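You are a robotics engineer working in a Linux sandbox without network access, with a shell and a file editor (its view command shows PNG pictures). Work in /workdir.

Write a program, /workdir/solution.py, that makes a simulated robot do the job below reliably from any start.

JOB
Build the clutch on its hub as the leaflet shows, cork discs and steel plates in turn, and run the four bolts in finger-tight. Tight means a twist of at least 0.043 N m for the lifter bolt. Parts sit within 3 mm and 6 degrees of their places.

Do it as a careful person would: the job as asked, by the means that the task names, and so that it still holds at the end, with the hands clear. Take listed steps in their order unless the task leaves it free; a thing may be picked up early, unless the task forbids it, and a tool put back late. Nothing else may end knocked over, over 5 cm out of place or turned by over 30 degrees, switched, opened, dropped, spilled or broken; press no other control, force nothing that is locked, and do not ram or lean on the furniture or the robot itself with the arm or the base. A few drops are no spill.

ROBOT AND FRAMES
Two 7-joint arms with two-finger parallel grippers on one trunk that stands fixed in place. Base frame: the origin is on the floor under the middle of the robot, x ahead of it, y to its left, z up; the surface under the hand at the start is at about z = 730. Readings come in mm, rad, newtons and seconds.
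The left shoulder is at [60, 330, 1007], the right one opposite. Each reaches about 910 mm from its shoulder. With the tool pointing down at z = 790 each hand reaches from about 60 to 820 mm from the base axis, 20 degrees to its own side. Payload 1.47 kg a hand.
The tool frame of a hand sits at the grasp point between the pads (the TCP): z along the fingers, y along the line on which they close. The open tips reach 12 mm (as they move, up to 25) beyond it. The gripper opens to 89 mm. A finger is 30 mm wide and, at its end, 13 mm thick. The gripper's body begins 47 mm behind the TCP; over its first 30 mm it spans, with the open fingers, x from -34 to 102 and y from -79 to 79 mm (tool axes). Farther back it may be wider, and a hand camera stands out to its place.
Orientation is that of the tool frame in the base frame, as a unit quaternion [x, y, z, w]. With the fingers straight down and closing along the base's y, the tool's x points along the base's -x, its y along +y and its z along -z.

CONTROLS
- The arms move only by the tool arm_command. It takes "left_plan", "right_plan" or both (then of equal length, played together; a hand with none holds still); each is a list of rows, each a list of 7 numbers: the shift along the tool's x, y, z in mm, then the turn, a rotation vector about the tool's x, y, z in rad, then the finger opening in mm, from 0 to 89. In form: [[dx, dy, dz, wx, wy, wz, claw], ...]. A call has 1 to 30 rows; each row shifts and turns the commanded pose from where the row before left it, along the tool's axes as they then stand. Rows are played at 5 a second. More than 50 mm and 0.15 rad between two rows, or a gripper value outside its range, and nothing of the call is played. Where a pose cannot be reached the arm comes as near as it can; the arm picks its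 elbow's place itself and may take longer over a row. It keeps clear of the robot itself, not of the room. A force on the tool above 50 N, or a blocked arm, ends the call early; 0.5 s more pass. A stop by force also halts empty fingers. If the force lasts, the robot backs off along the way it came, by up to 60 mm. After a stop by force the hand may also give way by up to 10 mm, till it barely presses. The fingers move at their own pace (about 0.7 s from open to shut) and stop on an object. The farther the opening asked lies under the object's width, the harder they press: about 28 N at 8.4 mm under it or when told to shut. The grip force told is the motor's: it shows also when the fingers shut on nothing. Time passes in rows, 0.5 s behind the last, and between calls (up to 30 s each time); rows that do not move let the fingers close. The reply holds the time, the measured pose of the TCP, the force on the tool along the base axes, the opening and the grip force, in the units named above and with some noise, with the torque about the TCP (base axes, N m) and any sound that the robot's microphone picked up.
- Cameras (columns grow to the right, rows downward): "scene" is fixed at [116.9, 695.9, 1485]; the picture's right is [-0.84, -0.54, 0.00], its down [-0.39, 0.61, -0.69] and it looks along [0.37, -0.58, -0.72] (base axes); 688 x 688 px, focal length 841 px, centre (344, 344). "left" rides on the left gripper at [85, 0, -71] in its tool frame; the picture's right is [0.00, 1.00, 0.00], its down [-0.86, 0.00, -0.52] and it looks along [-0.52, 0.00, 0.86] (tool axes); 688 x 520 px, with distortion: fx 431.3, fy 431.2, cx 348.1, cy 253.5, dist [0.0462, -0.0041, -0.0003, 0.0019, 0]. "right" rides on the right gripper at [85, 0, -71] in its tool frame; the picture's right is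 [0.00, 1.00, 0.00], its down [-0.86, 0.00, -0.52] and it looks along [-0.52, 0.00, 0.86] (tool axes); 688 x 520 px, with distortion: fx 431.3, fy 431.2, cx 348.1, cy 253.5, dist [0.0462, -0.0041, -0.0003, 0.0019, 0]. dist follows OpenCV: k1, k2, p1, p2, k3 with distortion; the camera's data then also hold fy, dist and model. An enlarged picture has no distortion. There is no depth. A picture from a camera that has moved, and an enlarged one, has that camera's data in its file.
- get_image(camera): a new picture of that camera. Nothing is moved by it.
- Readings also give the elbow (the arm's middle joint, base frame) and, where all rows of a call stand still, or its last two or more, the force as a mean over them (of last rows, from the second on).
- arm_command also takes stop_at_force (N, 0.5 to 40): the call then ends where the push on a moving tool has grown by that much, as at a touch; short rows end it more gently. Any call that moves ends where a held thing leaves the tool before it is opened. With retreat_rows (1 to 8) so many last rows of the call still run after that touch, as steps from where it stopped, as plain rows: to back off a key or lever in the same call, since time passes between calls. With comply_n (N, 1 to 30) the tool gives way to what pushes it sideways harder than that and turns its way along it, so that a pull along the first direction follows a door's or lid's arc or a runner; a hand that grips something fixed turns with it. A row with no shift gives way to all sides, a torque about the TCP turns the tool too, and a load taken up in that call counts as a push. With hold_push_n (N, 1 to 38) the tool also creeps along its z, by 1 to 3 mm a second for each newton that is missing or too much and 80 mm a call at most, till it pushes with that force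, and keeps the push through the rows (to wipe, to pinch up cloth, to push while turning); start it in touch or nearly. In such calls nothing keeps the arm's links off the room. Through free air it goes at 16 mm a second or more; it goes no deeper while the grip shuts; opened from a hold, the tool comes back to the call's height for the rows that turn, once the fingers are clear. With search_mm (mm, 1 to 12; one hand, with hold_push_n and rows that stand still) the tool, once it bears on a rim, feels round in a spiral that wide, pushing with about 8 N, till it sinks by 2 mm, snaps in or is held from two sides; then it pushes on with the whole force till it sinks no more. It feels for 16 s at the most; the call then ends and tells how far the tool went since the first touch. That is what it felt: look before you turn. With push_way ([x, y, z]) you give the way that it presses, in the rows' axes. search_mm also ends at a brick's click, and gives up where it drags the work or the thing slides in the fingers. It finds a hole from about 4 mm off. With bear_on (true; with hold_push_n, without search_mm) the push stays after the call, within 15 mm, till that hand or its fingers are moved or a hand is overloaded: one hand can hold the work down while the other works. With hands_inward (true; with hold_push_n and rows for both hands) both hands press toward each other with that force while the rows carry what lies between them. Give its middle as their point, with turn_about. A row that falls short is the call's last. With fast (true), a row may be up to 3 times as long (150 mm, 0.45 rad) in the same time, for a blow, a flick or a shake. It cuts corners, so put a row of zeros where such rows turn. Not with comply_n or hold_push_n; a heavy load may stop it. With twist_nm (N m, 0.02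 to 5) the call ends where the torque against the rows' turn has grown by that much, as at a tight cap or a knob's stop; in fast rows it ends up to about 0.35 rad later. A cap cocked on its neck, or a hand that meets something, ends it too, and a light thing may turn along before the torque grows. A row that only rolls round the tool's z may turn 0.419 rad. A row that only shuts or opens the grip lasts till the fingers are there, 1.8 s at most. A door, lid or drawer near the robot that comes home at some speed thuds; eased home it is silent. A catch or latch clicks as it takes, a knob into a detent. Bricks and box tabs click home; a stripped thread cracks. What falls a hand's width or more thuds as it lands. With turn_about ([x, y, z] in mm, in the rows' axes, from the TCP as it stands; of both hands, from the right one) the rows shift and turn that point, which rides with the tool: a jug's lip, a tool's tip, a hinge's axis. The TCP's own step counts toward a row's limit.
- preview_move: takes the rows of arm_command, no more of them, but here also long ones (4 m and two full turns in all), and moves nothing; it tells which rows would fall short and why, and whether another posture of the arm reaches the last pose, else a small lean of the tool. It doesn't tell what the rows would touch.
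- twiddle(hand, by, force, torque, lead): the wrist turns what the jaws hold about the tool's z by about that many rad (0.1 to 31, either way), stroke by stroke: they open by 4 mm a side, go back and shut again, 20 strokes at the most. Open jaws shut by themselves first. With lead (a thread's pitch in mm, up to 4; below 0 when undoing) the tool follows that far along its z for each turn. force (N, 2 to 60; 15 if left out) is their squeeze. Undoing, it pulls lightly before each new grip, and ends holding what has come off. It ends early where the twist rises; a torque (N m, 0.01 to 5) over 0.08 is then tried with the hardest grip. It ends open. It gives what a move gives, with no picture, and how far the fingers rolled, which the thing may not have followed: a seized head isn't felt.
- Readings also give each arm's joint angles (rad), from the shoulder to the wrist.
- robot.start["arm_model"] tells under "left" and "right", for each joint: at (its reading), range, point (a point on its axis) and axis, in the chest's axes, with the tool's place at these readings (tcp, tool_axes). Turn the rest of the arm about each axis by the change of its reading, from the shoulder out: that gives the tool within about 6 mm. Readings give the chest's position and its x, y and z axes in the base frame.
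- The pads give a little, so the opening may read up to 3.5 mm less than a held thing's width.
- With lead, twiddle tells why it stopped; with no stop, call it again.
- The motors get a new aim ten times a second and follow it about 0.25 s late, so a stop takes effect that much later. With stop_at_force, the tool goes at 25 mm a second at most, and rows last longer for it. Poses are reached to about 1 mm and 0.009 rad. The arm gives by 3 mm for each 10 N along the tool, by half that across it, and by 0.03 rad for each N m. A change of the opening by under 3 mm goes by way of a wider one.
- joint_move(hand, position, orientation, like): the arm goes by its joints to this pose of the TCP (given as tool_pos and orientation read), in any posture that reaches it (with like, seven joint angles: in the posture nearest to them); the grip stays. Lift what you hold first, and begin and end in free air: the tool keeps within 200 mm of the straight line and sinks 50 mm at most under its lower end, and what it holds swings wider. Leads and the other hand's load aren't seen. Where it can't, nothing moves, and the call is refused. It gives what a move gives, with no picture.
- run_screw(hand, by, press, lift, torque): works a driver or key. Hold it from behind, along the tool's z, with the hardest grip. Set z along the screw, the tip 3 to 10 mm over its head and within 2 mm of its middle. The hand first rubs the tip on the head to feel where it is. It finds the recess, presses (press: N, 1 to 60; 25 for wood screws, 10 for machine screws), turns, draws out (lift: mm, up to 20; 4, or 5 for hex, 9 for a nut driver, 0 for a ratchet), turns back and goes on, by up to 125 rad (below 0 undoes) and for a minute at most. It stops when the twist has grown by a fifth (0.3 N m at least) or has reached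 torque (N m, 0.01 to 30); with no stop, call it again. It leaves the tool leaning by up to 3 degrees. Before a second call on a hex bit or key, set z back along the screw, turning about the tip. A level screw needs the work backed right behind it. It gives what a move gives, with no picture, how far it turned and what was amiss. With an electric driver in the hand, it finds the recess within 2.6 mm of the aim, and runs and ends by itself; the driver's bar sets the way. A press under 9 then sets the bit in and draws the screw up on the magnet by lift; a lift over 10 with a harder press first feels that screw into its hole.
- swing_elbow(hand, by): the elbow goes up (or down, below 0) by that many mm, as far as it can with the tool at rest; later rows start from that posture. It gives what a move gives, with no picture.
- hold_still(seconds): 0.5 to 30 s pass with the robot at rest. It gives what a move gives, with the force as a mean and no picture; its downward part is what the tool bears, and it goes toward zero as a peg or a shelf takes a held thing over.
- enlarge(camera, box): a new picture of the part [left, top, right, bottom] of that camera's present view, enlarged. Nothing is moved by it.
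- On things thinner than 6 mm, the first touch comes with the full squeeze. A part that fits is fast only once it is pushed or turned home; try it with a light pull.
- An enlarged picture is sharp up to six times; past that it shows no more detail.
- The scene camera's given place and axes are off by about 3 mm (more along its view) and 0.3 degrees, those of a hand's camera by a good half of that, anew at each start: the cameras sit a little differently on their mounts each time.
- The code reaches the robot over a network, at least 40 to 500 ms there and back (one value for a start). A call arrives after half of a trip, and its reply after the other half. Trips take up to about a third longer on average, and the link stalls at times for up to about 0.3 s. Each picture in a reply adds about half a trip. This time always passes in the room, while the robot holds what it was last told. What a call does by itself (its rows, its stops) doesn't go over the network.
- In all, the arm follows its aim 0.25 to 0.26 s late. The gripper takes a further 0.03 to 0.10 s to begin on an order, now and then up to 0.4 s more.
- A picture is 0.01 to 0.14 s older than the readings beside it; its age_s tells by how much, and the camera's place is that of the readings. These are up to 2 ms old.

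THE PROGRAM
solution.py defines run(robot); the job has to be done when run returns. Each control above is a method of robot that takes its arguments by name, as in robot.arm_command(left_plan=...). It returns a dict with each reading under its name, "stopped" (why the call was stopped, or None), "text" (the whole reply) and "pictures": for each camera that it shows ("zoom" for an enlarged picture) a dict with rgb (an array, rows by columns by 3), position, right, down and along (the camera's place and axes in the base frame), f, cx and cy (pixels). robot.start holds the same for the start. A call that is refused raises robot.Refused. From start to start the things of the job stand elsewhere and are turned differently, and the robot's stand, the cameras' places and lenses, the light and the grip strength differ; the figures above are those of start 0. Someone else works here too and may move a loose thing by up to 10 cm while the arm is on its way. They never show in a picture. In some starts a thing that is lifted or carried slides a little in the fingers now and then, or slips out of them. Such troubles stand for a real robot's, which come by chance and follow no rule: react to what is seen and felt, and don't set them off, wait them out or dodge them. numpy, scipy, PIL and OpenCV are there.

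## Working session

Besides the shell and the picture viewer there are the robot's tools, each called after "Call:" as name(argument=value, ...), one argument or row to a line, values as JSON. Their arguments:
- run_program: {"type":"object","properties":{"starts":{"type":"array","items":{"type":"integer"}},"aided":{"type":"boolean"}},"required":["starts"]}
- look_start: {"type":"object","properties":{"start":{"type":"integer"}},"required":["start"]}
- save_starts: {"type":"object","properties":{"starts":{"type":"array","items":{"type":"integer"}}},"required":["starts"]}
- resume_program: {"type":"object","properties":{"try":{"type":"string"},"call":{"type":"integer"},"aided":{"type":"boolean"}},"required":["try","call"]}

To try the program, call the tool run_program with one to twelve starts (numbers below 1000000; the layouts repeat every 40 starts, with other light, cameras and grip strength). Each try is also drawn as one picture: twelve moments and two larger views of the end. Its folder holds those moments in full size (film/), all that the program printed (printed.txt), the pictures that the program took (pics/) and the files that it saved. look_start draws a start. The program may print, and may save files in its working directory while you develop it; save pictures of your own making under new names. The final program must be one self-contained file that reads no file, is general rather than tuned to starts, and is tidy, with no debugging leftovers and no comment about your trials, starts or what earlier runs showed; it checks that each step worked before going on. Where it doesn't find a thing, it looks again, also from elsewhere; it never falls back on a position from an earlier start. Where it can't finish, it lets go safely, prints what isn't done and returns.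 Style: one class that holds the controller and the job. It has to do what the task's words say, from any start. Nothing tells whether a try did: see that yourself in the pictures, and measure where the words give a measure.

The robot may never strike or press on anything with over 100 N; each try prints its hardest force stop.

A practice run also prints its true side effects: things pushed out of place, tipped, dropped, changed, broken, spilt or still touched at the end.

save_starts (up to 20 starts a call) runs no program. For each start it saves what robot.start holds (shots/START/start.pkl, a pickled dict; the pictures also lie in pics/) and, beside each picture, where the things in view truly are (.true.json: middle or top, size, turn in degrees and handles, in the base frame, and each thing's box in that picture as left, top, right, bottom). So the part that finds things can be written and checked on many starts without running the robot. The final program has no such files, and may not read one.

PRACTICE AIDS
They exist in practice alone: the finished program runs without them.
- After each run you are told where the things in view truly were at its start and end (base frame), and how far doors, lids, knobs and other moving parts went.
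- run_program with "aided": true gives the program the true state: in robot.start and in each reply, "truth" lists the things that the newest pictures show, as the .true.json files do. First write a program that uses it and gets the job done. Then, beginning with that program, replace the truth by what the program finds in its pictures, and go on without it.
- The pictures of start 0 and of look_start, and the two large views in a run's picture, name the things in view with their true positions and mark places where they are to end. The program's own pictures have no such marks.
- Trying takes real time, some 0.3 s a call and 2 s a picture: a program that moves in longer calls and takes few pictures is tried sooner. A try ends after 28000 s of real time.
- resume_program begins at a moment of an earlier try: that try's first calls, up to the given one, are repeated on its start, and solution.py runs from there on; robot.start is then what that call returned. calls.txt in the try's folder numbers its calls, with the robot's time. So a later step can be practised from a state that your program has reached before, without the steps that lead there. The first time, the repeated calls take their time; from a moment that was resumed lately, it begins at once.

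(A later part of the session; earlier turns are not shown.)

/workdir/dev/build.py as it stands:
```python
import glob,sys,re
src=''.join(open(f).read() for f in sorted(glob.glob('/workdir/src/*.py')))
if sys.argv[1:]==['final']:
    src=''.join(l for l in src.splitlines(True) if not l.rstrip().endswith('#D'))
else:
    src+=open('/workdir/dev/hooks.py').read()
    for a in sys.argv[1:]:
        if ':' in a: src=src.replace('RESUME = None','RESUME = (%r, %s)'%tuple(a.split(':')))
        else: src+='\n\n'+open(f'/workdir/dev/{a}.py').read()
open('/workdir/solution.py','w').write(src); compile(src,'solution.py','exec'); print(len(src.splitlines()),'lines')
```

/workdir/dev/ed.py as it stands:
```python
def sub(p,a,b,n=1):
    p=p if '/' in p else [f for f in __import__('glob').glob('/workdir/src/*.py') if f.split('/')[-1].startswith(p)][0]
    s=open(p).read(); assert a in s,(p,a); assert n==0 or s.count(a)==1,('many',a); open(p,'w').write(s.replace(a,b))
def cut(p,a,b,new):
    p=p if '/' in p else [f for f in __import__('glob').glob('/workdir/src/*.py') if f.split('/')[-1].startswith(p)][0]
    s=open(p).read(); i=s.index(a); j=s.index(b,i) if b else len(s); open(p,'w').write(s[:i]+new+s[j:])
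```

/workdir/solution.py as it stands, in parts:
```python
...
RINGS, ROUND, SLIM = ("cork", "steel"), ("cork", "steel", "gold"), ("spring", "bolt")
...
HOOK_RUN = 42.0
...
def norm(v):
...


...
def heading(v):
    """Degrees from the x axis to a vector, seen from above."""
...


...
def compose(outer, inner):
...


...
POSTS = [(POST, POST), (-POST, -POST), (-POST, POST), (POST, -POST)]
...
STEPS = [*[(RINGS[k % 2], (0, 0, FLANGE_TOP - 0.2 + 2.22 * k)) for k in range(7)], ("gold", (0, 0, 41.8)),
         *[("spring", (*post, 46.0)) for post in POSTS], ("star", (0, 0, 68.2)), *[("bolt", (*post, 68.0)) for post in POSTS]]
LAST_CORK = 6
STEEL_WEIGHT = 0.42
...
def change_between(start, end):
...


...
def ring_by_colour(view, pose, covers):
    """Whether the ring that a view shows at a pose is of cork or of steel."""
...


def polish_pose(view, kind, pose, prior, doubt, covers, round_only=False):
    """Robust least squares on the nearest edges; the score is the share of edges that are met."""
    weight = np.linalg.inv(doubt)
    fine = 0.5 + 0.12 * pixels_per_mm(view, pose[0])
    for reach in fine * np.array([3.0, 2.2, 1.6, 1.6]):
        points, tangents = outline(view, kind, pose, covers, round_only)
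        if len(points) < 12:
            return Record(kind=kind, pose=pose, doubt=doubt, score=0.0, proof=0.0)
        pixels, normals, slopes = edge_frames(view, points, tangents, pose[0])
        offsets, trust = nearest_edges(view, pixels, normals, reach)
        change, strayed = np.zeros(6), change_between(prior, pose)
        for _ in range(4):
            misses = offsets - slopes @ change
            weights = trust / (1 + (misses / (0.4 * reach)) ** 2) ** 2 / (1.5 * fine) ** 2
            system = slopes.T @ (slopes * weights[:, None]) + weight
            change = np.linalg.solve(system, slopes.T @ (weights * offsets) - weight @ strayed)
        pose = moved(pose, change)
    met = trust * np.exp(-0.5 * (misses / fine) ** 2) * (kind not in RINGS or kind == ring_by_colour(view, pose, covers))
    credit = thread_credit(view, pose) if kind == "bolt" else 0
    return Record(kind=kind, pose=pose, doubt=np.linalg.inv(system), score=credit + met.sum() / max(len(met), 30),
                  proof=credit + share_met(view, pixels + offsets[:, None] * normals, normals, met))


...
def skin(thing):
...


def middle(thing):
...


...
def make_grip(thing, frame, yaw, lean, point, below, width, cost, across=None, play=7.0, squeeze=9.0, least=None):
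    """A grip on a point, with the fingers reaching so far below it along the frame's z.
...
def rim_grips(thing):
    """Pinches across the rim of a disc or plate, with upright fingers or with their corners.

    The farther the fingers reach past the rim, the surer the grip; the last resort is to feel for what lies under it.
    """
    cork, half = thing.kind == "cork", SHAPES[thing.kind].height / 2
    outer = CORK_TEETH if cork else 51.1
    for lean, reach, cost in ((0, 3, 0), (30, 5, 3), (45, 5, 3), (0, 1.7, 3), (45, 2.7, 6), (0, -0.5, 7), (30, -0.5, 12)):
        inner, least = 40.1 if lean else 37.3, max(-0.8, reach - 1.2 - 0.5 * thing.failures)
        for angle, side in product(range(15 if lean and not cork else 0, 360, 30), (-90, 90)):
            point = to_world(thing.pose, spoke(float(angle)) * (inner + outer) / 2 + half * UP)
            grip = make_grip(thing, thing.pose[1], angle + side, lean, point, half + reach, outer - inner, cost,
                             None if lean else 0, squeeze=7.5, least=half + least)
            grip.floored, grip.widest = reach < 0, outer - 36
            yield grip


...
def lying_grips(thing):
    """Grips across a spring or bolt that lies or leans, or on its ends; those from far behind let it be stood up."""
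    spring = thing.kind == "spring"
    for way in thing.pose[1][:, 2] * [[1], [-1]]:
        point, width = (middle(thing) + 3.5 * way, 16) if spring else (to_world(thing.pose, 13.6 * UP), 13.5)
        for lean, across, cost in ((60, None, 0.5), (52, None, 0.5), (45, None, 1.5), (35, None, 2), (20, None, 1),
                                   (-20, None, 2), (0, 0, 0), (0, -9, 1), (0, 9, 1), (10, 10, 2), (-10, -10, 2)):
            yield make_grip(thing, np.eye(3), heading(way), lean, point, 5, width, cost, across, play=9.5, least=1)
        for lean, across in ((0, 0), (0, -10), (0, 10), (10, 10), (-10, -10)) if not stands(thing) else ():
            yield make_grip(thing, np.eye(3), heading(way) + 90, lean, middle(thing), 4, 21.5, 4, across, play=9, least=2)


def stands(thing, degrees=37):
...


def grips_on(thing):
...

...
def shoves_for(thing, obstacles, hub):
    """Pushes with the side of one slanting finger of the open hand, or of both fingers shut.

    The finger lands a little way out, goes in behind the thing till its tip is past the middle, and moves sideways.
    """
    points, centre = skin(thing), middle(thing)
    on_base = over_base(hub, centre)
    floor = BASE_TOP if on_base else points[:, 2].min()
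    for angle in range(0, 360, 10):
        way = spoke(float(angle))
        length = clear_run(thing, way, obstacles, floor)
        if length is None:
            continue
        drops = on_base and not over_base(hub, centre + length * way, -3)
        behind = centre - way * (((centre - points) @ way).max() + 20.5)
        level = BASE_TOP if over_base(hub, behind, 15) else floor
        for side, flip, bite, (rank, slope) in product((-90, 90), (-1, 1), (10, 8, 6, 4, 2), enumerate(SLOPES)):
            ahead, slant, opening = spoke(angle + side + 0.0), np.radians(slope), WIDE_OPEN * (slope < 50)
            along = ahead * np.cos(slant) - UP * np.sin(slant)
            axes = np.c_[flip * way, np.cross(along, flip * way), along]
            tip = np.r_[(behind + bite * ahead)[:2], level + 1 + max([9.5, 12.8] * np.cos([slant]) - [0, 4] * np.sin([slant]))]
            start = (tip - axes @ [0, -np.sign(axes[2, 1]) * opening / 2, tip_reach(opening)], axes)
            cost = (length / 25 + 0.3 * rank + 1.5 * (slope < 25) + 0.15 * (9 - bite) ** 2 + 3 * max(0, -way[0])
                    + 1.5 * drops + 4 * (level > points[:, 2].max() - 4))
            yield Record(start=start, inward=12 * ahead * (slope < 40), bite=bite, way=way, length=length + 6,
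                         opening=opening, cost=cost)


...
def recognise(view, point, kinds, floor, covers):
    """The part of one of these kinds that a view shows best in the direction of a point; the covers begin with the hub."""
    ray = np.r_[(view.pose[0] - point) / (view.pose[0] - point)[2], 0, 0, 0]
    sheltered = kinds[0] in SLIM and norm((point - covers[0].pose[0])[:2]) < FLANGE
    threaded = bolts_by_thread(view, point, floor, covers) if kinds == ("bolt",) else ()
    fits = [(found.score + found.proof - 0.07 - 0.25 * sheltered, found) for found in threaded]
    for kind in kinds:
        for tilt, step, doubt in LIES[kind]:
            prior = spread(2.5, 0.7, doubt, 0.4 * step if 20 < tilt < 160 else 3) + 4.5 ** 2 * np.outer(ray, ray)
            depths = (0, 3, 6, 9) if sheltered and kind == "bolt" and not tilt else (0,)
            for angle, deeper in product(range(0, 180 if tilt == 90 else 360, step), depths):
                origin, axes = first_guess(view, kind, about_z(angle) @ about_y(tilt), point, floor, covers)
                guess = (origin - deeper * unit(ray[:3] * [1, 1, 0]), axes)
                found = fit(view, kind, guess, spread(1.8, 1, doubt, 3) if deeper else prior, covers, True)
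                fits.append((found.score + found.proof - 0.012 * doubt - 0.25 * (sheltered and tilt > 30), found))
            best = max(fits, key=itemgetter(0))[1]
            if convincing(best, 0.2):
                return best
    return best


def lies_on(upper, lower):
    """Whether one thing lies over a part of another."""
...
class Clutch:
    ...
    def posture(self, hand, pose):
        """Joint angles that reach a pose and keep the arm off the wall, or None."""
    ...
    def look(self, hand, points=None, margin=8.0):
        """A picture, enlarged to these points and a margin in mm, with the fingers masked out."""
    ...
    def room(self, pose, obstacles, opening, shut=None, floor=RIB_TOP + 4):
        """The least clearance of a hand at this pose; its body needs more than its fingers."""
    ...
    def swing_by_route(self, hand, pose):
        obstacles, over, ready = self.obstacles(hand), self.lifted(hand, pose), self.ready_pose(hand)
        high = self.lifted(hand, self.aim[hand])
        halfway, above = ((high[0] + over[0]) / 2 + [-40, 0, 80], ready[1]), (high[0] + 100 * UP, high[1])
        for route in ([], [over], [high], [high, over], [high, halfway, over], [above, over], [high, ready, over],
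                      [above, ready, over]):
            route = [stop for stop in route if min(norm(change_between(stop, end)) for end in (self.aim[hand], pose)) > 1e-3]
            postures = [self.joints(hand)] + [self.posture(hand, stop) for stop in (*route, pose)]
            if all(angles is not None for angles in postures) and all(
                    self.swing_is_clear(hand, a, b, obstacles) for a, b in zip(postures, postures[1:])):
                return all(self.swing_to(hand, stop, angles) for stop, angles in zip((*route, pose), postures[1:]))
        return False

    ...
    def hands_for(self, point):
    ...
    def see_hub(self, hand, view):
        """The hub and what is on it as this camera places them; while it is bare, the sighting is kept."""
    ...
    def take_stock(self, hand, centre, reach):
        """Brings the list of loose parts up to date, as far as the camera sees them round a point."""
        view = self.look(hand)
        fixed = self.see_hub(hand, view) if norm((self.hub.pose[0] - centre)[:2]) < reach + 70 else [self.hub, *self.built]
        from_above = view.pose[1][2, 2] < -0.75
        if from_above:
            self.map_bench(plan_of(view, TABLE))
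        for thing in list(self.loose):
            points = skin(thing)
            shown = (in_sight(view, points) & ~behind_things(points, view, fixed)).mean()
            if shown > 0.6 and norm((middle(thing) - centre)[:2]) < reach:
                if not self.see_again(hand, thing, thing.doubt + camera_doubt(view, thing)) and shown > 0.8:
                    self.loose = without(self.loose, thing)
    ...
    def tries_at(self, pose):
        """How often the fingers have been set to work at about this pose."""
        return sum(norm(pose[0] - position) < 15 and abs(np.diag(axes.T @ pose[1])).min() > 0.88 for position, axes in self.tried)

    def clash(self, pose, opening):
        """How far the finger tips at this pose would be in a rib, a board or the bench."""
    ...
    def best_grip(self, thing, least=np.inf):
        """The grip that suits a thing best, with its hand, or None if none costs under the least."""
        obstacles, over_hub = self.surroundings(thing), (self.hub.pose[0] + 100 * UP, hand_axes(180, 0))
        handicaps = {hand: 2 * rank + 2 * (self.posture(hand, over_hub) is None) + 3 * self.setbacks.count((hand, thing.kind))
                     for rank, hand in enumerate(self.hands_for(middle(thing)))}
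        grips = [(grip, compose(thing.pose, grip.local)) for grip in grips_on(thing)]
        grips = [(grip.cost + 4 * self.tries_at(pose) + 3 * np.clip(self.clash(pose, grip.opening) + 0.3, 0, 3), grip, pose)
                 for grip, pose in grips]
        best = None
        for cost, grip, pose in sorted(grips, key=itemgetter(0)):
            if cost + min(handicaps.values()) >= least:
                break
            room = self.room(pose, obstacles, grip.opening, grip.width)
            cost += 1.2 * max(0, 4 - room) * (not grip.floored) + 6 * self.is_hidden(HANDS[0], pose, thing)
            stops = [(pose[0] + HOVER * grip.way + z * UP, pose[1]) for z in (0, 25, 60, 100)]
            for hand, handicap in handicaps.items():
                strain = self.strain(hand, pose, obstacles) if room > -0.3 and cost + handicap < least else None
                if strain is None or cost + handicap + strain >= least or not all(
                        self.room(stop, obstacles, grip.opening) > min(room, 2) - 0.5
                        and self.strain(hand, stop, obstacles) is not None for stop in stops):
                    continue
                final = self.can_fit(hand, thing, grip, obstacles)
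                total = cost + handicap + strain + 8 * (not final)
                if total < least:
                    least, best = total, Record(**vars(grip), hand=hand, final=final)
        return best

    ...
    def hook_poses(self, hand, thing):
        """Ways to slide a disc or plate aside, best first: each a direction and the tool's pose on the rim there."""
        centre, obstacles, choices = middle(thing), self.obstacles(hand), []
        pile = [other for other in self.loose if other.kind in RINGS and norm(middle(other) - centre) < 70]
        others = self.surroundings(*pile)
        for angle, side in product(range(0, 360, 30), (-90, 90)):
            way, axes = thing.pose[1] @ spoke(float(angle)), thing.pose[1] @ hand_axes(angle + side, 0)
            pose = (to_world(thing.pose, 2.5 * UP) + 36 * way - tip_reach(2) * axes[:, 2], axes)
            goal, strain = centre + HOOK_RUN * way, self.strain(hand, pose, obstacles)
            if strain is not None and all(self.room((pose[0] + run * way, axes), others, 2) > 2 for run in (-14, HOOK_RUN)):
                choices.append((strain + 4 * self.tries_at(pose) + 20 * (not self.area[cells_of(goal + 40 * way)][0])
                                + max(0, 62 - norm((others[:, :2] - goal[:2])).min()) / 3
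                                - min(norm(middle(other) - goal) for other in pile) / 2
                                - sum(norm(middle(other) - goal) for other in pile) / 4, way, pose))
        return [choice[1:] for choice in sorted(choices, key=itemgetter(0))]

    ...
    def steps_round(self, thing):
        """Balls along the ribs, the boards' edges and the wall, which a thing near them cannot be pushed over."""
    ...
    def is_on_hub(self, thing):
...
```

```bash
cd /workdir; cat src/q_job.py
```

```text
    # --------------------------------------------------------- clearing a way

    def free_spots(self, radius, near):
        """Places with room for a part, best first: on the boards, and for a small part well between their ribs."""
        free = self.area & ~footprint(np.vstack([skin(thing) for thing in [self.hub, *self.loose]]), 6)
        even = cv2.morphologyEx(np.float32(self.ground), cv2.MORPH_GRADIENT, disc(CELL)) == 0
        room, flat = (CELL * cv2.distanceTransform(np.uint8(mask), cv2.DIST_L2, 3) for mask in (free, even))
        cost = (norm(GRID - near[:2]) / 100 + 3 * (norm(GRID - self.hub.pose[0][:2]) < radius + 180)
                + np.maximum(0, radius + 50 - room) / 10 + 3 * (self.ground == TABLE)
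                + np.maximum(0, 26 - flat) / 4 * (radius < 40))
        fits = room > radius + 15
        spots = GRID[fits][np.argsort(cost[fits])]
        while len(spots):
            yield spots[0]
            spots = spots[norm(spots - spots[0]) > 55]

    def parking_poses(self, hand):
        """Poses that hold the load over free spots, as nearly as may be the way it will rest there."""
        load, obstacles = self.load[hand], self.obstacles(hand)

        def unrest(lean):
            axes = hand_axes(0, lean) @ load.held[1]
            tip = tipping(load.kind, axes)
            return norm(tip) + 0.15 * (abs((turn(tip) @ axes)[2, 2]) < 0.8)

        axes = hand_axes(0, min(range(-30, 56), key=unrest))
        tip = tipping(load.kind, axes @ load.held[1])
        axes = turn(tip * (norm(tip) < 0.2)) @ axes
        height = TABLE + 3 - self.lowest(hand, (np.zeros(3), axes))
        for spot in self.free_spots(SHAPES[load.kind].radius, (self.aim[hand][0] + self.hub.pose[0]) / 2):
            poses = [compose((np.r_[spot, height], about_z(yaw)), (-axes @ load.held[0] * [1, 1, 0], axes))
                     for yaw in range(0, 360, 30)]
            strains = [(self.strain(hand, pose, obstacles, 0.5), pose) for pose in poses
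                       if self.room(pose, obstacles, load.width + 9, floor=RIB_TOP) > 5]
            yield from (pose for _, pose in sorted((pair for pair in strains if pair[0] is not None), key=itemgetter(0)))

    def let_go_at(self, hand, tool):
        """The load as it will rest once it is let go at a pose of the tool."""
        load = self.load[hand]
        origin, axes = compose(tool, load.held)
        centre = UP * SHAPES[load.kind].height / 2
        rest = turn(tipping(load.kind, axes)) @ axes
        origin = origin + axes @ centre - rest @ centre
        origin[2] = min(self.lowest(hand, tool), RIB_TOP) - (SURFACES[load.kind] @ rest[2]).min()
        return Record(kind=load.kind, pose=(origin, rest), failures=0, doubt=spread(2, 3, 5, 3))

    def is_handy(self, thing):
        """Whether a thing can be taken with ease from where it lies straight to the hub."""
        return thing.kind not in SLIM or self.best_grip(thing, 6) is not None

    def park(self, hand):
        """Sets the load down on a free spot of the bench, or failing that where it is."""
        opening = self.load[hand].width + 9
        handy = (pose for pose in islice(self.parking_poses(hand), 60) if self.is_handy(self.let_go_at(hand, pose)))
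        any(self.travel(hand, (position + 18 * UP, axes)) or self.has_lost(hand)
            for position, axes in islice(chain(handy, self.parking_poses(hand)), 6))
        if self.holds(hand):
            self.shift(hand, (TABLE - 1 - self.lowest(hand, self.aim[hand])) * UP, 1.5, stop_at_force=2.5)
        thing = self.let_go_at(hand, self.tool(hand))
        log('PARKED', desc(thing), 'z', self.aim[hand][1][:, 2], self.holds(hand))  #D
        self.let_go(hand, opening)
        self.shift(hand, 30 * UP, 6)
        if thing.kind == "bolt" and not stands(thing):
            self.inspect(middle(thing), CLOSE_VIEW)
        else:
            self.loose.append(thing)

    def in_way_of(self, shove, thing):
        """The other loose parts that the hand or the thing would meet in a shove."""
        stops, path = stops_of(shove), middle(thing) + np.outer(np.linspace(0, shove.length, 12), shove.way)
        near = [other for other in without(self.loose, thing) if norm(middle(other) - path[6]) < 250]
        return [other for other in near if cdist(path, skin(other)).min() < SHAPES[thing.kind].radius + 3
                or any(self.room(stop, balls(skin(other), 0), shove.opening, floor=0) < 1.5 for stop in stops)]

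    def steps_round(self, thing):
        """Balls along the ribs, the boards' edges and the wall, which a thing near them cannot be pushed over."""
        floor = max(skin(thing)[:, 2].min(), np.median(self.ground[cells_of(skin(thing))]))
        steps = (self.ground > floor + 3.5) | (GRID[..., 1] < self.bench_edge)
        places = GRID[steps & (norm(GRID - middle(thing)[:2]) < 110)]
        return balls(np.c_[places, np.full(len(places), floor + 5)], 7)

    def best_shove(self, thing):
        """The shove that suits a thing best, with its hand and the parts that are to be moved first, or None."""
        fixed = self.surroundings(*self.loose)
        near = fixed[norm(fixed[:, :3] - middle(thing)) < 260]
        least, best = 9 if thing.kind in SLIM and len(self.built) == LAST_CORK else np.inf, None
        height = np.ptp(skin(thing)[:, 2])
        for shove in sorted(shoves_for(thing, np.vstack([near, self.steps_round(thing)]), self.hub), key=attrgetter("cost")):
            if shove.cost >= least:
                break
            rise = max(0, *(self.clash(stop, shove.opening) + 0.5 for stop in stops_of(shove)[:11]))
            shove.start, shove.cost = (shove.start[0] + rise * UP, shove.start[1]), shove.cost + 0.2 * rise
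            stops = stops_of(shove)
            if rise > max(3, height - 4) or any(self.room(stop, near, shove.opening, floor=TABLE + 5) < 0 for stop in stops):
                continue
            blockers = self.in_way_of(shove, thing)
            movable = [other for other in blockers if self.off_axis(other) > CORK_TEETH + 3 and other.failures < 4]
            cost = shove.cost + 3 * self.tries_at(shove.start) + 5 * len(blockers) - 3 * len(movable)
            for hand in HANDS if cost < least else ():
                strains = [self.strain(hand, stop, fixed) for stop in (*stops[::3], self.lifted(hand, stops[-1]))]
                if None not in strains and cost + 0.5 * max(strains) < least:
                    least, best = cost + 0.5 * max(strains), Record(**vars(shove), hand=hand, blockers=movable)
                    best.note = ('SHOVE', hand, desc(thing), 'rel', middle(thing) - self.hub.pose[0], 'way', shove.way, shove.length, 'slope %.0f' % np.degrees(np.arcsin(-shove.start[1][2, 2])), 'bite %.0f' % ((to_world(shove.start, [0, -np.sign(shove.start[1][2, 1]) * shove.opening / 2, tip_reach(shove.opening)]) - middle(thing)) @ unit(shove.start[1][:, 2] * [1, 1, 0])), 'cost %.1f' % least, 'blockers', [(o.kind, (middle(o) - self.hub.pose[0]).round()[:2].tolist()) for o in blockers])  #D
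        return best

    def shove(self, thing, shove):
        """Pushes a thing with the side of a finger to where it can be gripped, if the finger gets in behind it."""
        hand, (position, axes), before = shove.hand, shove.start, middle(thing)
        landing, inward = position - shove.inward, unit(shove.inward)
        self.tried.append(shove.start)
        self.make_way_for(hand)
        self.set_claw(hand, shove.opening)
        if not self.travel(hand, (landing - DRAW_BACK * axes[:, 2], axes)):
            return
        if not self.slide(hand, (landing, axes), 4, stop_at_force=4):
            self.shift(hand, 1.5 * UP)
        log('  landed', self.aim[hand][0] - landing, self.state[hand + '_force'])  #D
        if norm(self.aim[hand][0] - landing) < 7:
            if not self.shift(hand, shove.inward, 1.5, stop_at_force=5):
                self.shift(hand, -1.5 * inward)
            log('  in', self.aim[hand][0] - position, self.state[hand + '_force'])  #D
            if (position - self.aim[hand][0]) @ inward < shove.bite:
                self.shift(hand, shove.length * shove.way, 3, stop_at_force=18)
                log('  shoved', self.aim[hand][0] - position, self.state[hand + '_force'])  #D
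                gone = (self.aim[hand][0] - position) @ shove.way - 5
                thing.pose = (thing.pose[0] + gone * shove.way, thing.pose[1])
                self.shift(hand, -3 * shove.way - inward, 3)
            self.shift(hand, -shove.inward, 3, stop_at_force=8)
        self.shift(hand, -DRAW_BACK * axes[:, 2], 6)
        thing.failures = 0
        if not self.look_at(thing) and self.lacks(thing.kind) and over_base(self.hub, before):
            self.peek_under(heading(before + middle(thing) - 2 * self.hub.pose[0]))

    def raking(self, hand, held, path, obstacles):
        """The least strain with which a hand takes a disc along a path, and its poses for that."""
        choices = [(np.inf, None)]
        for yaw in range(0, 360, 30):
            poses = [compose((point, about_z(yaw)), inverse(held)) for point in path]
            checked = (*poses[:2], *poses[2:-2:2], *poses[-2:])
            room = min(self.room(pose, obstacles, 20) for pose in checked)
            if room > 2 and all(self.clash(pose, 20) < 0.5 for pose in checked):
                strains = [self.strain(hand, pose, obstacles) for pose in checked]
                choices += [(max(strains) + 8 / room, poses)] if None not in strains else []
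        return min(choices, key=itemgetter(0))

    def best_rake(self, thing, disc):
        """The path along which a disc best rakes a thing out, with its hand and the parts to be moved first, or None."""
        held, fixed = inverse(next(rim_grips(disc)).local), self.surroundings(*self.loose)
        tall = [other for other in without(self.loose, disc) if skin(other)[:, 2].max() > BASE_TOP + 5]
        least, best = np.inf, None
        for path in rake_paths(thing, self.hub):
            blockers = [other for other in tall if is_swept(other, path) and not self.is_sheltered(other)]
            jams = [other for other in tall if is_swept(other, path[:3]) and self.is_sheltered(other)]
            cost = (len(blockers) + 5 * len(jams) + len(path) / 10 + 2 * max(0, -unit(path[-3] - path[-4])[0])
                    + 4 * self.tries_at((path[0], np.eye(3))) + sum(other.failures for other in blockers))
            for hand in HANDS:
                total = cost + self.raking(hand, held, path, fixed)[0] if cost < least else np.inf
                log('  rake from %.0f' % heading(path[0] - self.hub.pose[0]), hand, 'cost %.1f %.1f' % (cost, total), len(jams), [(o.kind, (middle(o) - self.hub.pose[0]).round()[:2].tolist()) for o in blockers])  #D
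                if total < least:
                    least, best = total, Record(path=path, hand=hand, blockers=blockers)
        return best

    def rake(self, hand, path):
        """Takes the disc in a hand along a path, and out from wherever it is stopped; tells whether it got there."""
        poses = self.raking(hand, self.load[hand].held, path, self.obstacles(hand))[1]
        if poses is None or not self.travel(hand, poses[0]):
            log('NO RAKE', hand, poses is None)  #D
            return False
        if not self.follow(hand, poses[1:-1], stop_at_force=6) and self.aim[hand][0][2] < poses[1][0][2] + 3:
            offset = (to_world(self.aim[hand], self.load[hand].held[0]) - self.hub.pose[0]) * [1, 1, 0]
            log('  rake stopped at', heading(offset), norm(offset), self.state[hand + '_force'])  #D
            self.shift(hand, unit(offset) * norm((path[-1] - self.hub.pose[0])[:2]) - offset, 5, stop_at_force=10)
        self.shift(hand, 45 * UP, 6)
        if self.holds(hand):
            self.see_load(hand, spread(2, 1.5, 3, 4))
        return True

    def rake_out(self, thing):
        """One go at raking a thing out with the teeth of a cork disc, or at moving what is in the way of that."""
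        log('RAKE', desc(thing), 'rel', middle(thing) - self.hub.pose[0])  #D
        plan = self.search("cork", 1) and self.best_rake(thing, self.of_kind("cork")[0])
        if not plan:
            thing.failures += 4
        elif plan.blockers:
            self.move_aside(min(plan.blockers, key=self.effort))
        else:
            self.setbacks = [(other_than(plan.hand), "cork")] * 3
            hand = self.fetch("cork")
            raked = hand and self.rake(hand, plan.path)
            if hand:
                self.park(hand)
            if raked or hand == plan.hand:
                self.tried.append((plan.path[0], np.eye(3)))
            counts = {kind: len(self.of_kind(kind)) for kind in SLIM if raked}
            self.loose = [other for other in self.loose if not (other.kind in counts and is_swept(other, plan.path))]
            for kind, count in counts.items():
                self.search(kind, count)

    def move_aside(self, thing):
        hand = self.take(thing)
        if hand:
            self.park(hand)

    def clear_hub(self):
        """Frees the small parts by the hub that no grip reaches, while a cork disc is left to rake with."""
        for kind in SLIM:
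            self.search(kind, len(POSTS))
        for _ in range(24):
            stuck = (thing for thing in sorted(self.loose, key=attrgetter("failures"))
                     if self.is_sheltered(thing) and thing.failures < 12 and not self.best_grip(thing))
            thing = next(stuck, None)
            if thing is None:
                return
            log('STUCK', desc(thing), thing.failures, 'rel', middle(thing) - self.hub.pose[0])  #D
            (self.move_aside if thing.failures < 4 else self.rake_out)(thing)

    # --------------------------------------------------------------- fetching

    def off_axis(self, thing):
        return norm((middle(thing) - self.hub.pose[0])[:2])

    def is_sheltered(self, thing):
        return thing.kind in SLIM and self.off_axis(thing) < CORK_TEETH + 12

    def look_at(self, thing):
        """Takes stock close to a thing; tells whether it is still there."""
        place = middle(thing)
        if thing.kind in SLIM and self.off_axis(thing) < FLANGE + 6 and self.height_of(thing) < FLANGE_TOP:
            self.peek_under(heading(place - self.hub.pose[0]))
        else:
            self.inspect(place, CLOSE_VIEW)
        if any(other is thing for other in self.loose):
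            return True
        if not any(norm(middle(other) - place) < 40 for other in self.of_kind(thing.kind)):
            self.inspect(place, OVERVIEW)
        return False

    def is_on_hub(self, thing):
        return self.height_of(thing) > FLANGE_TOP - 2

    def effort(self, thing):
        """How hard a part is to take; one that is left on the hub comes before all others."""
        return (8 * any(lies_on(other, thing) for other in self.loose) - 3 * any(lies_on(thing, other) for other in self.loose)
                - 1000 * self.is_on_hub(thing) + thing.failures + 2 * (not stands(thing))
                + max(self.off_axis(thing) / 200, (80 - self.off_axis(thing)) / 4))

    def top_of_pile(self, thing):
        for _ in range(4):
            thing = next((other for other in self.loose if lies_on(other, thing)), thing)
        return thing

    def take(self, wanted):
        """One go at a part or at what is in its way, by a grip or else a shove; gives the hand that holds it, or None."""
        if not self.look_at(wanted):
            return None
        thing = self.top_of_pile(wanted)
        grip = self.best_grip(thing)
        patience = 2 if grip and self.clash(compose(thing.pose, grip.local), grip.opening) > 2 else 4
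        hindered = thing.kind not in ROUND and thing.failures % patience == patience - 1
        shove = self.best_shove(thing) if grip is None or hindered else None
        if shove: log(*shove.note)  #D
        if shove and not shove.blockers:
            self.shove(thing, shove)
            return None
        if shove:
            thing = min(shove.blockers, key=self.effort)
            grip = self.best_grip(thing) if self.look_at(thing) else None
        elif grip is None and thing is not wanted:
            thing, grip = wanted, self.best_grip(wanted)
        thing.failures += 1 if grip else 4
        if not grip: log('NO GRIP', desc(thing), 'rel', middle(thing) - self.hub.pose[0])  #D
        if not (grip and self.pick_up(thing, grip)):
            return None
        self.load[grip.hand].final = grip.final
        return grip.hand

    def fetch(self, kind):
        """Picks up a part of a kind so that it can be fitted; gives the hand that holds it, or None."""
        for _ in range(30):
            if not self.search(kind, 1):
                break
            hand = self.take(min(self.of_kind(kind), key=self.effort))
            if hand and self.load[hand].kind == kind and self.load[hand].final:
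                return hand
            if hand:
                self.park(hand)
        return None

    # --------------------------------------------------------------- building

    def see_on_hub(self, hand, kind, place):
        """The part that has been let go over a place, with its pose taken against the hub, or None."""
        if not self.view_from(hand, self.hub.pose[0] + DRUM_TOP * UP, 220, (62, 72, 52)):
            return None
        points = skin(self.hub)
        view = self.look(hand, points[points[:, 2] > BASE_TOP + 15], 10)
        seat = Record(kind=kind, pose=compose(self.hub.pose, place))
        hub = fit(view, "hub", self.hub.pose, spread(1.5, 1.5, 0.3, 0.3), [seat, *self.built])
        rises = np.arange(0, (DRUM_TOP if kind in RINGS else POST_TOP) + 4 - place[0][2], 6)
        found = max((fit(view, kind, compose(hub.pose, (place[0] + rise * UP, place[1])), spread(1, 3, 4, 2),
                         [hub], kind == "spring") for rise in rises), key=attrgetter("score"))
        log('RESULT', desc(found), to_local(hub.pose, found.pose[0]), 'for', place[0], 'hub %.2f' % hub.score)  #D
        found.pose, found.failures = compose(self.hub.pose, compose(inverse(hub.pose), found.pose)), 0
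        return found if found.score > LIKELY else None

    def misfit(self, part, place):
        """How far a part is from its place: sideways and upward in mm, tilt and twist in degrees."""
        offset, axes = compose(inverse(compose(self.hub.pose, place)), part.pose)
        twist = 0 if part.kind in SLIM else wrap(heading(axes[:, 0]), SHAPES[part.kind].period)
        return np.array([norm(offset[:2]), offset[2], degrees_between(axes[:, 2], UP), twist])

    def settle(self, hand, part, twist):
        """Presses lightly on both sides of a disc or plate on the drum and turns it back by its twist.

        One finger meets its high side first and draws it outward, off the rim of the drum.
        """
        self.set_claw(hand, 85)
        high = heading(-part.pose[1][:, 2])
        obstacles, over = self.obstacles(hand), self.hub.pose[0] + (DRUM_TOP + 14 + tip_reach(85)) * UP
        poses = [(over, hand_axes(high + side + aside, 0)) for aside, side in product((0, 25, -25), (90, -90))]
        if any(self.travel(hand, pose) for pose in poses if self.strain(hand, pose, obstacles) is not None):
            self.shift(hand, (self.height_of(part) - DRUM_TOP - 14) * UP, 2, stop_at_force=3)
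            x, y, _ = 0.5 * spoke(high) @ self.aim[hand][1]
            rolls = [np.radians(twist) / 4] * 4 if abs(twist) > 2.5 else [0.04, -0.04, -0.04, 0.04]
            rows = [(x, y, 0)] * 3 + [(0, 0, roll) for roll in rolls] + [(-x, -y, 0)] * 3
            self.play(hand, [[dx, dy, 0, 0, 0, roll, 85] for dx, dy, roll in rows], hold_push_n=3)
            self.shift(hand, (over[2] - self.aim[hand][0][2]) * UP, 5)

    def seat(self, hand, kind, place):
        """Checks the part that has been let go and helps it down; tells whether it is in its place."""
        for attempt in range(7):
            part = self.see_on_hub(hand, kind, place) or self.see_on_hub(hand, kind, place)
            if part is None:
                return False
            miss = self.misfit(part, place)
            if (abs(miss) < (2.4, 6 if miss[1] < 0 and kind not in RINGS else 2.2, 4.5, 4.5)).all():
                self.built.append(part)
                return True
            log('MISFIT', miss)  #D
            if miss[1] < -2.2 and kind in RINGS:
                return False
            if kind not in RINGS or miss[0] > 4 or attempt == 6:
                break
            self.settle(hand, part, miss[3])
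        self.take_back(part)
        return False

    def take_back(self, part):
        """Lists a part that sits badly on the hub among the loose ones, so that it is the next to be picked up."""
        part.doubt = spread(1.5, 1.5, 2, 2)
        self.loose.append(part)

    def tighten(self, hand, place):
        """Runs in the bolt that has been let go in its post; tells whether it is there."""
        bolt = Record(kind="bolt", pose=compose(self.hub.pose, place), seen=False, failures=0)
        self.built.append(bolt)
        for worker in (hand, hand, other_than(hand)):
            self.make_way_for(worker)
            bolt.tight = self.run_in(worker, bolt)
            if bolt.tight:
                break
            if not stands(bolt, 10):
                self.take_back(self.built.pop())
                return False
        if not bolt.seen:
            self.built.pop()
        return bolt.seen

    def add_part(self, kind, position):
        """Fetches a part and fits it; tells whether it is in its place."""
        for _ in range(8):
            hand = self.fetch(kind)
            if hand is None:
                return False
            turned = self.put_on(hand, position)
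            if turned is None and self.holds(hand):
                self.setbacks.append((hand, kind))
                self.park(hand)
                continue
            spot = to_world(self.tool(hand), self.load[hand].held[0])
            if self.has_lost(hand): log('LOST', kind, spot, 'rel', spot - self.hub.pose[0])  #D
            self.let_go(hand, self.load[hand].width + (16 if kind == "star" else RELEASE))
            self.shift(hand, 35 * UP, 8)
            over_hub = turned is not None and norm((spot - self.hub.pose[0])[:2]) < FLANGE
            if over_hub and (self.tighten(hand, turned) if kind == "bolt" else self.seat(hand, kind, turned)):
                return True
            self.inspect(np.r_[spot[:2], TABLE], 330)
        return False

    def build(self):
        """Builds the clutch; gives what is not done, or None."""
        for hand in HANDS:
            self.swing_to(hand, self.ready_pose(hand), self.posture(hand, self.ready_pose(hand)))
            self.set_claw(hand, WIDE_OPEN)
            self.calibrate(hand)
        if not self.find_hub():
            return "the hub was not found, so nothing is built"
        self.survey()
        for t in sorted(self.loose, key=attrgetter('kind')): log('LOOSE', middle(t), desc(t))  #D
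        return self.follow_leaflet()

    def follow_leaflet(self):
        for number, (kind, position) in list(enumerate(STEPS))[len(self.built):]:
            log('STEP', number, kind, self.state['t'], 'cpu %.0f wall %.0f' % (_time.process_time(), wall()), _WAIT)  #D
            if number == LAST_CORK:
                self.clear_hub()
            if not self.add_part(kind, position):
                return "these parts are not fitted: " + ", ".join(NAMES[name] for name, _ in STEPS[number:])
        slack = sum(part.kind == "bolt" and not part.tight for part in self.built)
        return f"{slack} of the bolts did not come tight" if slack else None

    def work(self):
        """Does the job, then empties the hands and takes them clear."""
        try:
            undone = self.build()
        except self.robot.Refused as refusal:
            undone = f"the work was broken off with {len(self.built)} of {len(STEPS)} parts fitted ({refusal})"
        for hand in HANDS:
            if self.load[hand]:
                self.park(hand)
            self.rest(hand)
        print(f"Not done: {undone}." if undone else "The clutch is built and its four bolts are finger-tight.")


def run(robot):
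    Clutch(robot).work()
```

```bash
cd /workdir; cp -r src src_bak_0200; cd dev; timeout 100 python3 -u - <<'EOF'
from ed import *
sub('b_shapes','''         *[("spring", (*post, 46.0)) for post in POSTS], ("star", (0, 0, 68.2)), *[("bolt", (*post, 68.0)) for post in POSTS]]''',
'''         *[("spring", (*post, 46.0)) for post in POSTS], ("star", (0, 0, 68.2)),
         *[("bolt", (*post, 68.0)) for post in POSTS]]''')
sub('c_fit','''    met = trust * np.exp(-0.5 * (misses / fine) ** 2) * (kind not in RINGS or kind == ring_by_colour(view, pose, covers))
''','''    right_colour = kind not in RINGS or kind == ring_by_colour(view, pose, covers)
    met = trust * np.exp(-0.5 * (misses / fine) ** 2) * right_colour
''')
sub('e_room','''    for lean, reach, cost in ((0, 3, 0), (30, 5, 3), (45, 5, 3), (0, 1.7, 3), (45, 2.7, 6), (0, -0.5, 7), (30, -0.5, 12)):
''','''    ways = (0, 3, 0), (30, 5, 3), (45, 5, 3), (0, 1.7, 3), (45, 2.7, 6), (0, -0.5, 7), (30, -0.5, 12)
    for lean, reach, cost in ways:
''')
sub('e_room','''            yield make_grip(thing, np.eye(3), heading(way) + 90, lean, middle(thing), 4, 21.5, 4, across, play=9, least=2)
''','''            yield make_grip(thing, np.eye(3), heading(way) + 90, lean, middle(thing), 4, 21.5, 4, across,
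                            play=9, least=2)
''')
sub('e_room','''            tip = np.r_[(behind + bite * ahead)[:2], level + 1 + max([9.5, 12.8] * np.cos([slant]) - [0, 4] * np.sin([slant]))]
''','''            heel = max(9.5 * np.cos(slant), 12.8 * np.cos(slant) - 4 * np.sin(slant))
            tip = np.r_[(behind + bite * ahead)[:2], level + 1 + heel]
''')
sub('f_hint','''    """The part of one of these kinds that a view shows best in the direction of a point; the covers begin with the hub."""''',
'''    """The part of one of these kinds that a view shows best toward a point; the covers begin with the hub."""''')
sub('n_travel','''            route = [stop for stop in route if min(norm(change_between(stop, end)) for end in (self.aim[hand], pose)) > 1e-3]
''','''            route = [stop for stop in route
                     if all(norm(change_between(stop, end)) > 1e-3 for end in (self.aim[hand], pose))]
''')
sub('o_find','''        view = self.look(hand)
        fixed = self.see_hub(hand, view) if norm((self.hub.pose[0] - centre)[:2]) < reach + 70 else [self.hub, *self.built]
''','''        view, near_hub = self.look(hand), norm((self.hub.pose[0] - centre)[:2]) < reach + 70
        fixed = self.see_hub(hand, view) if near_hub else [self.hub, *self.built]
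''')
sub('p_handle','''        return sum(norm(pose[0] - position) < 15 and abs(np.diag(axes.T @ pose[1])).min() > 0.88 for position, axes in self.tried)
''','''        return sum(norm(pose[0] - position) < 15 and abs(np.diag(axes.T @ pose[1])).min() > 0.88
                   for position, axes in self.tried)
''')
sub('p_handle','''        handicaps = {hand: 2 * rank + 2 * (self.posture(hand, over_hub) is None) + 3 * self.setbacks.count((hand, thing.kind))
                     for rank, hand in enumerate(self.hands_for(middle(thing)))}
        grips = [(grip, compose(thing.pose, grip.local)) for grip in grips_on(thing)]
        grips = [(grip.cost + 4 * self.tries_at(pose) + 3 * np.clip(self.clash(pose, grip.opening) + 0.3, 0, 3), grip, pose)
                 for grip, pose in grips]
        best = None
''','''        handicaps = {hand: 2 * rank + 2 * (self.posture(hand, over_hub) is None)
                     + 3 * self.setbacks.count((hand, thing.kind))
                     for rank, hand in enumerate(self.hands_for(middle(thing)))}
        grips, best = [], None
        for grip in grips_on(thing):
            pose = compose(thing.pose, grip.local)
            clash = np.clip(self.clash(pose, grip.opening) + 0.3, 0, 3)
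            grips.append((grip.cost + 4 * self.tries_at(pose) + 3 * clash, grip, pose))
''')
sub('p_handle','''            if strain is not None and all(self.room((pose[0] + run * way, axes), others, 2) > 2 for run in (-14, HOOK_RUN)):
''','''            room = min(self.room((pose[0] + run * way, axes), others, 2) for run in (-14, HOOK_RUN))
            if strain is not None and room > 2:
''')
sub('q_job','''            yield from (pose for _, pose in sorted((pair for pair in strains if pair[0] is not None), key=itemgetter(0)))
''','''            strains = [(strain, pose) for strain, pose in strains if strain is not None]
            yield from (pose for _, pose in sorted(strains, key=itemgetter(0)))
''')
sub('q_job','''        height = np.ptp(skin(thing)[:, 2])
        for shove in sorted(shoves_for(thing, np.vstack([near, self.steps_round(thing)]), self.hub), key=attrgetter("cost")):
''','''        shoves = shoves_for(thing, np.vstack([near, self.steps_round(thing)]), self.hub)
        most_rise = max(3, np.ptp(skin(thing)[:, 2]) - 4)
        for shove in sorted(shoves, key=attrgetter("cost")):
''')
sub('q_job','''            if rise > max(3, height - 4) or any(''','''            if rise > most_rise or any(''')
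sub('q_job','''        """The path along which a disc best rakes a thing out, with its hand and the parts to be moved first, or None."""''',
'''        """The best path for a disc to rake a thing out, with its hand and the parts to be moved first, or None."""''')
sub('q_job','''        return (8 * any(lies_on(other, thing) for other in self.loose) - 3 * any(lies_on(thing, other) for other in self.loose)
                - 1000 * self.is_on_hub(thing) + thing.failures + 2 * (not stands(thing))
''','''        covered = any(lies_on(other, thing) for other in self.loose)
        covering = any(lies_on(thing, other) for other in self.loose)
        return (8 * covered - 3 * covering - 1000 * self.is_on_hub(thing) + thing.failures + 2 * (not stands(thing))
''')
sub('q_job','''        """One go at a part or at what is in its way, by a grip or else a shove; gives the hand that holds it, or None."""''',
'''        """One go at a part or at what is in its way, by a grip or a shove; gives the hand that holds it, or None."""''')
EOF
cd ..; python3 dev/build.py final; awk 'length>120 {print FILENAME": "FNR": "length}' solution.py; python3 -m pyflakes solution.py 2>/dev/null | head; python3 dev/build.py; python3 -c "import ast;ast.parse(open('solution.py').read())"
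```

```text
2282 lines
2381 lines
```

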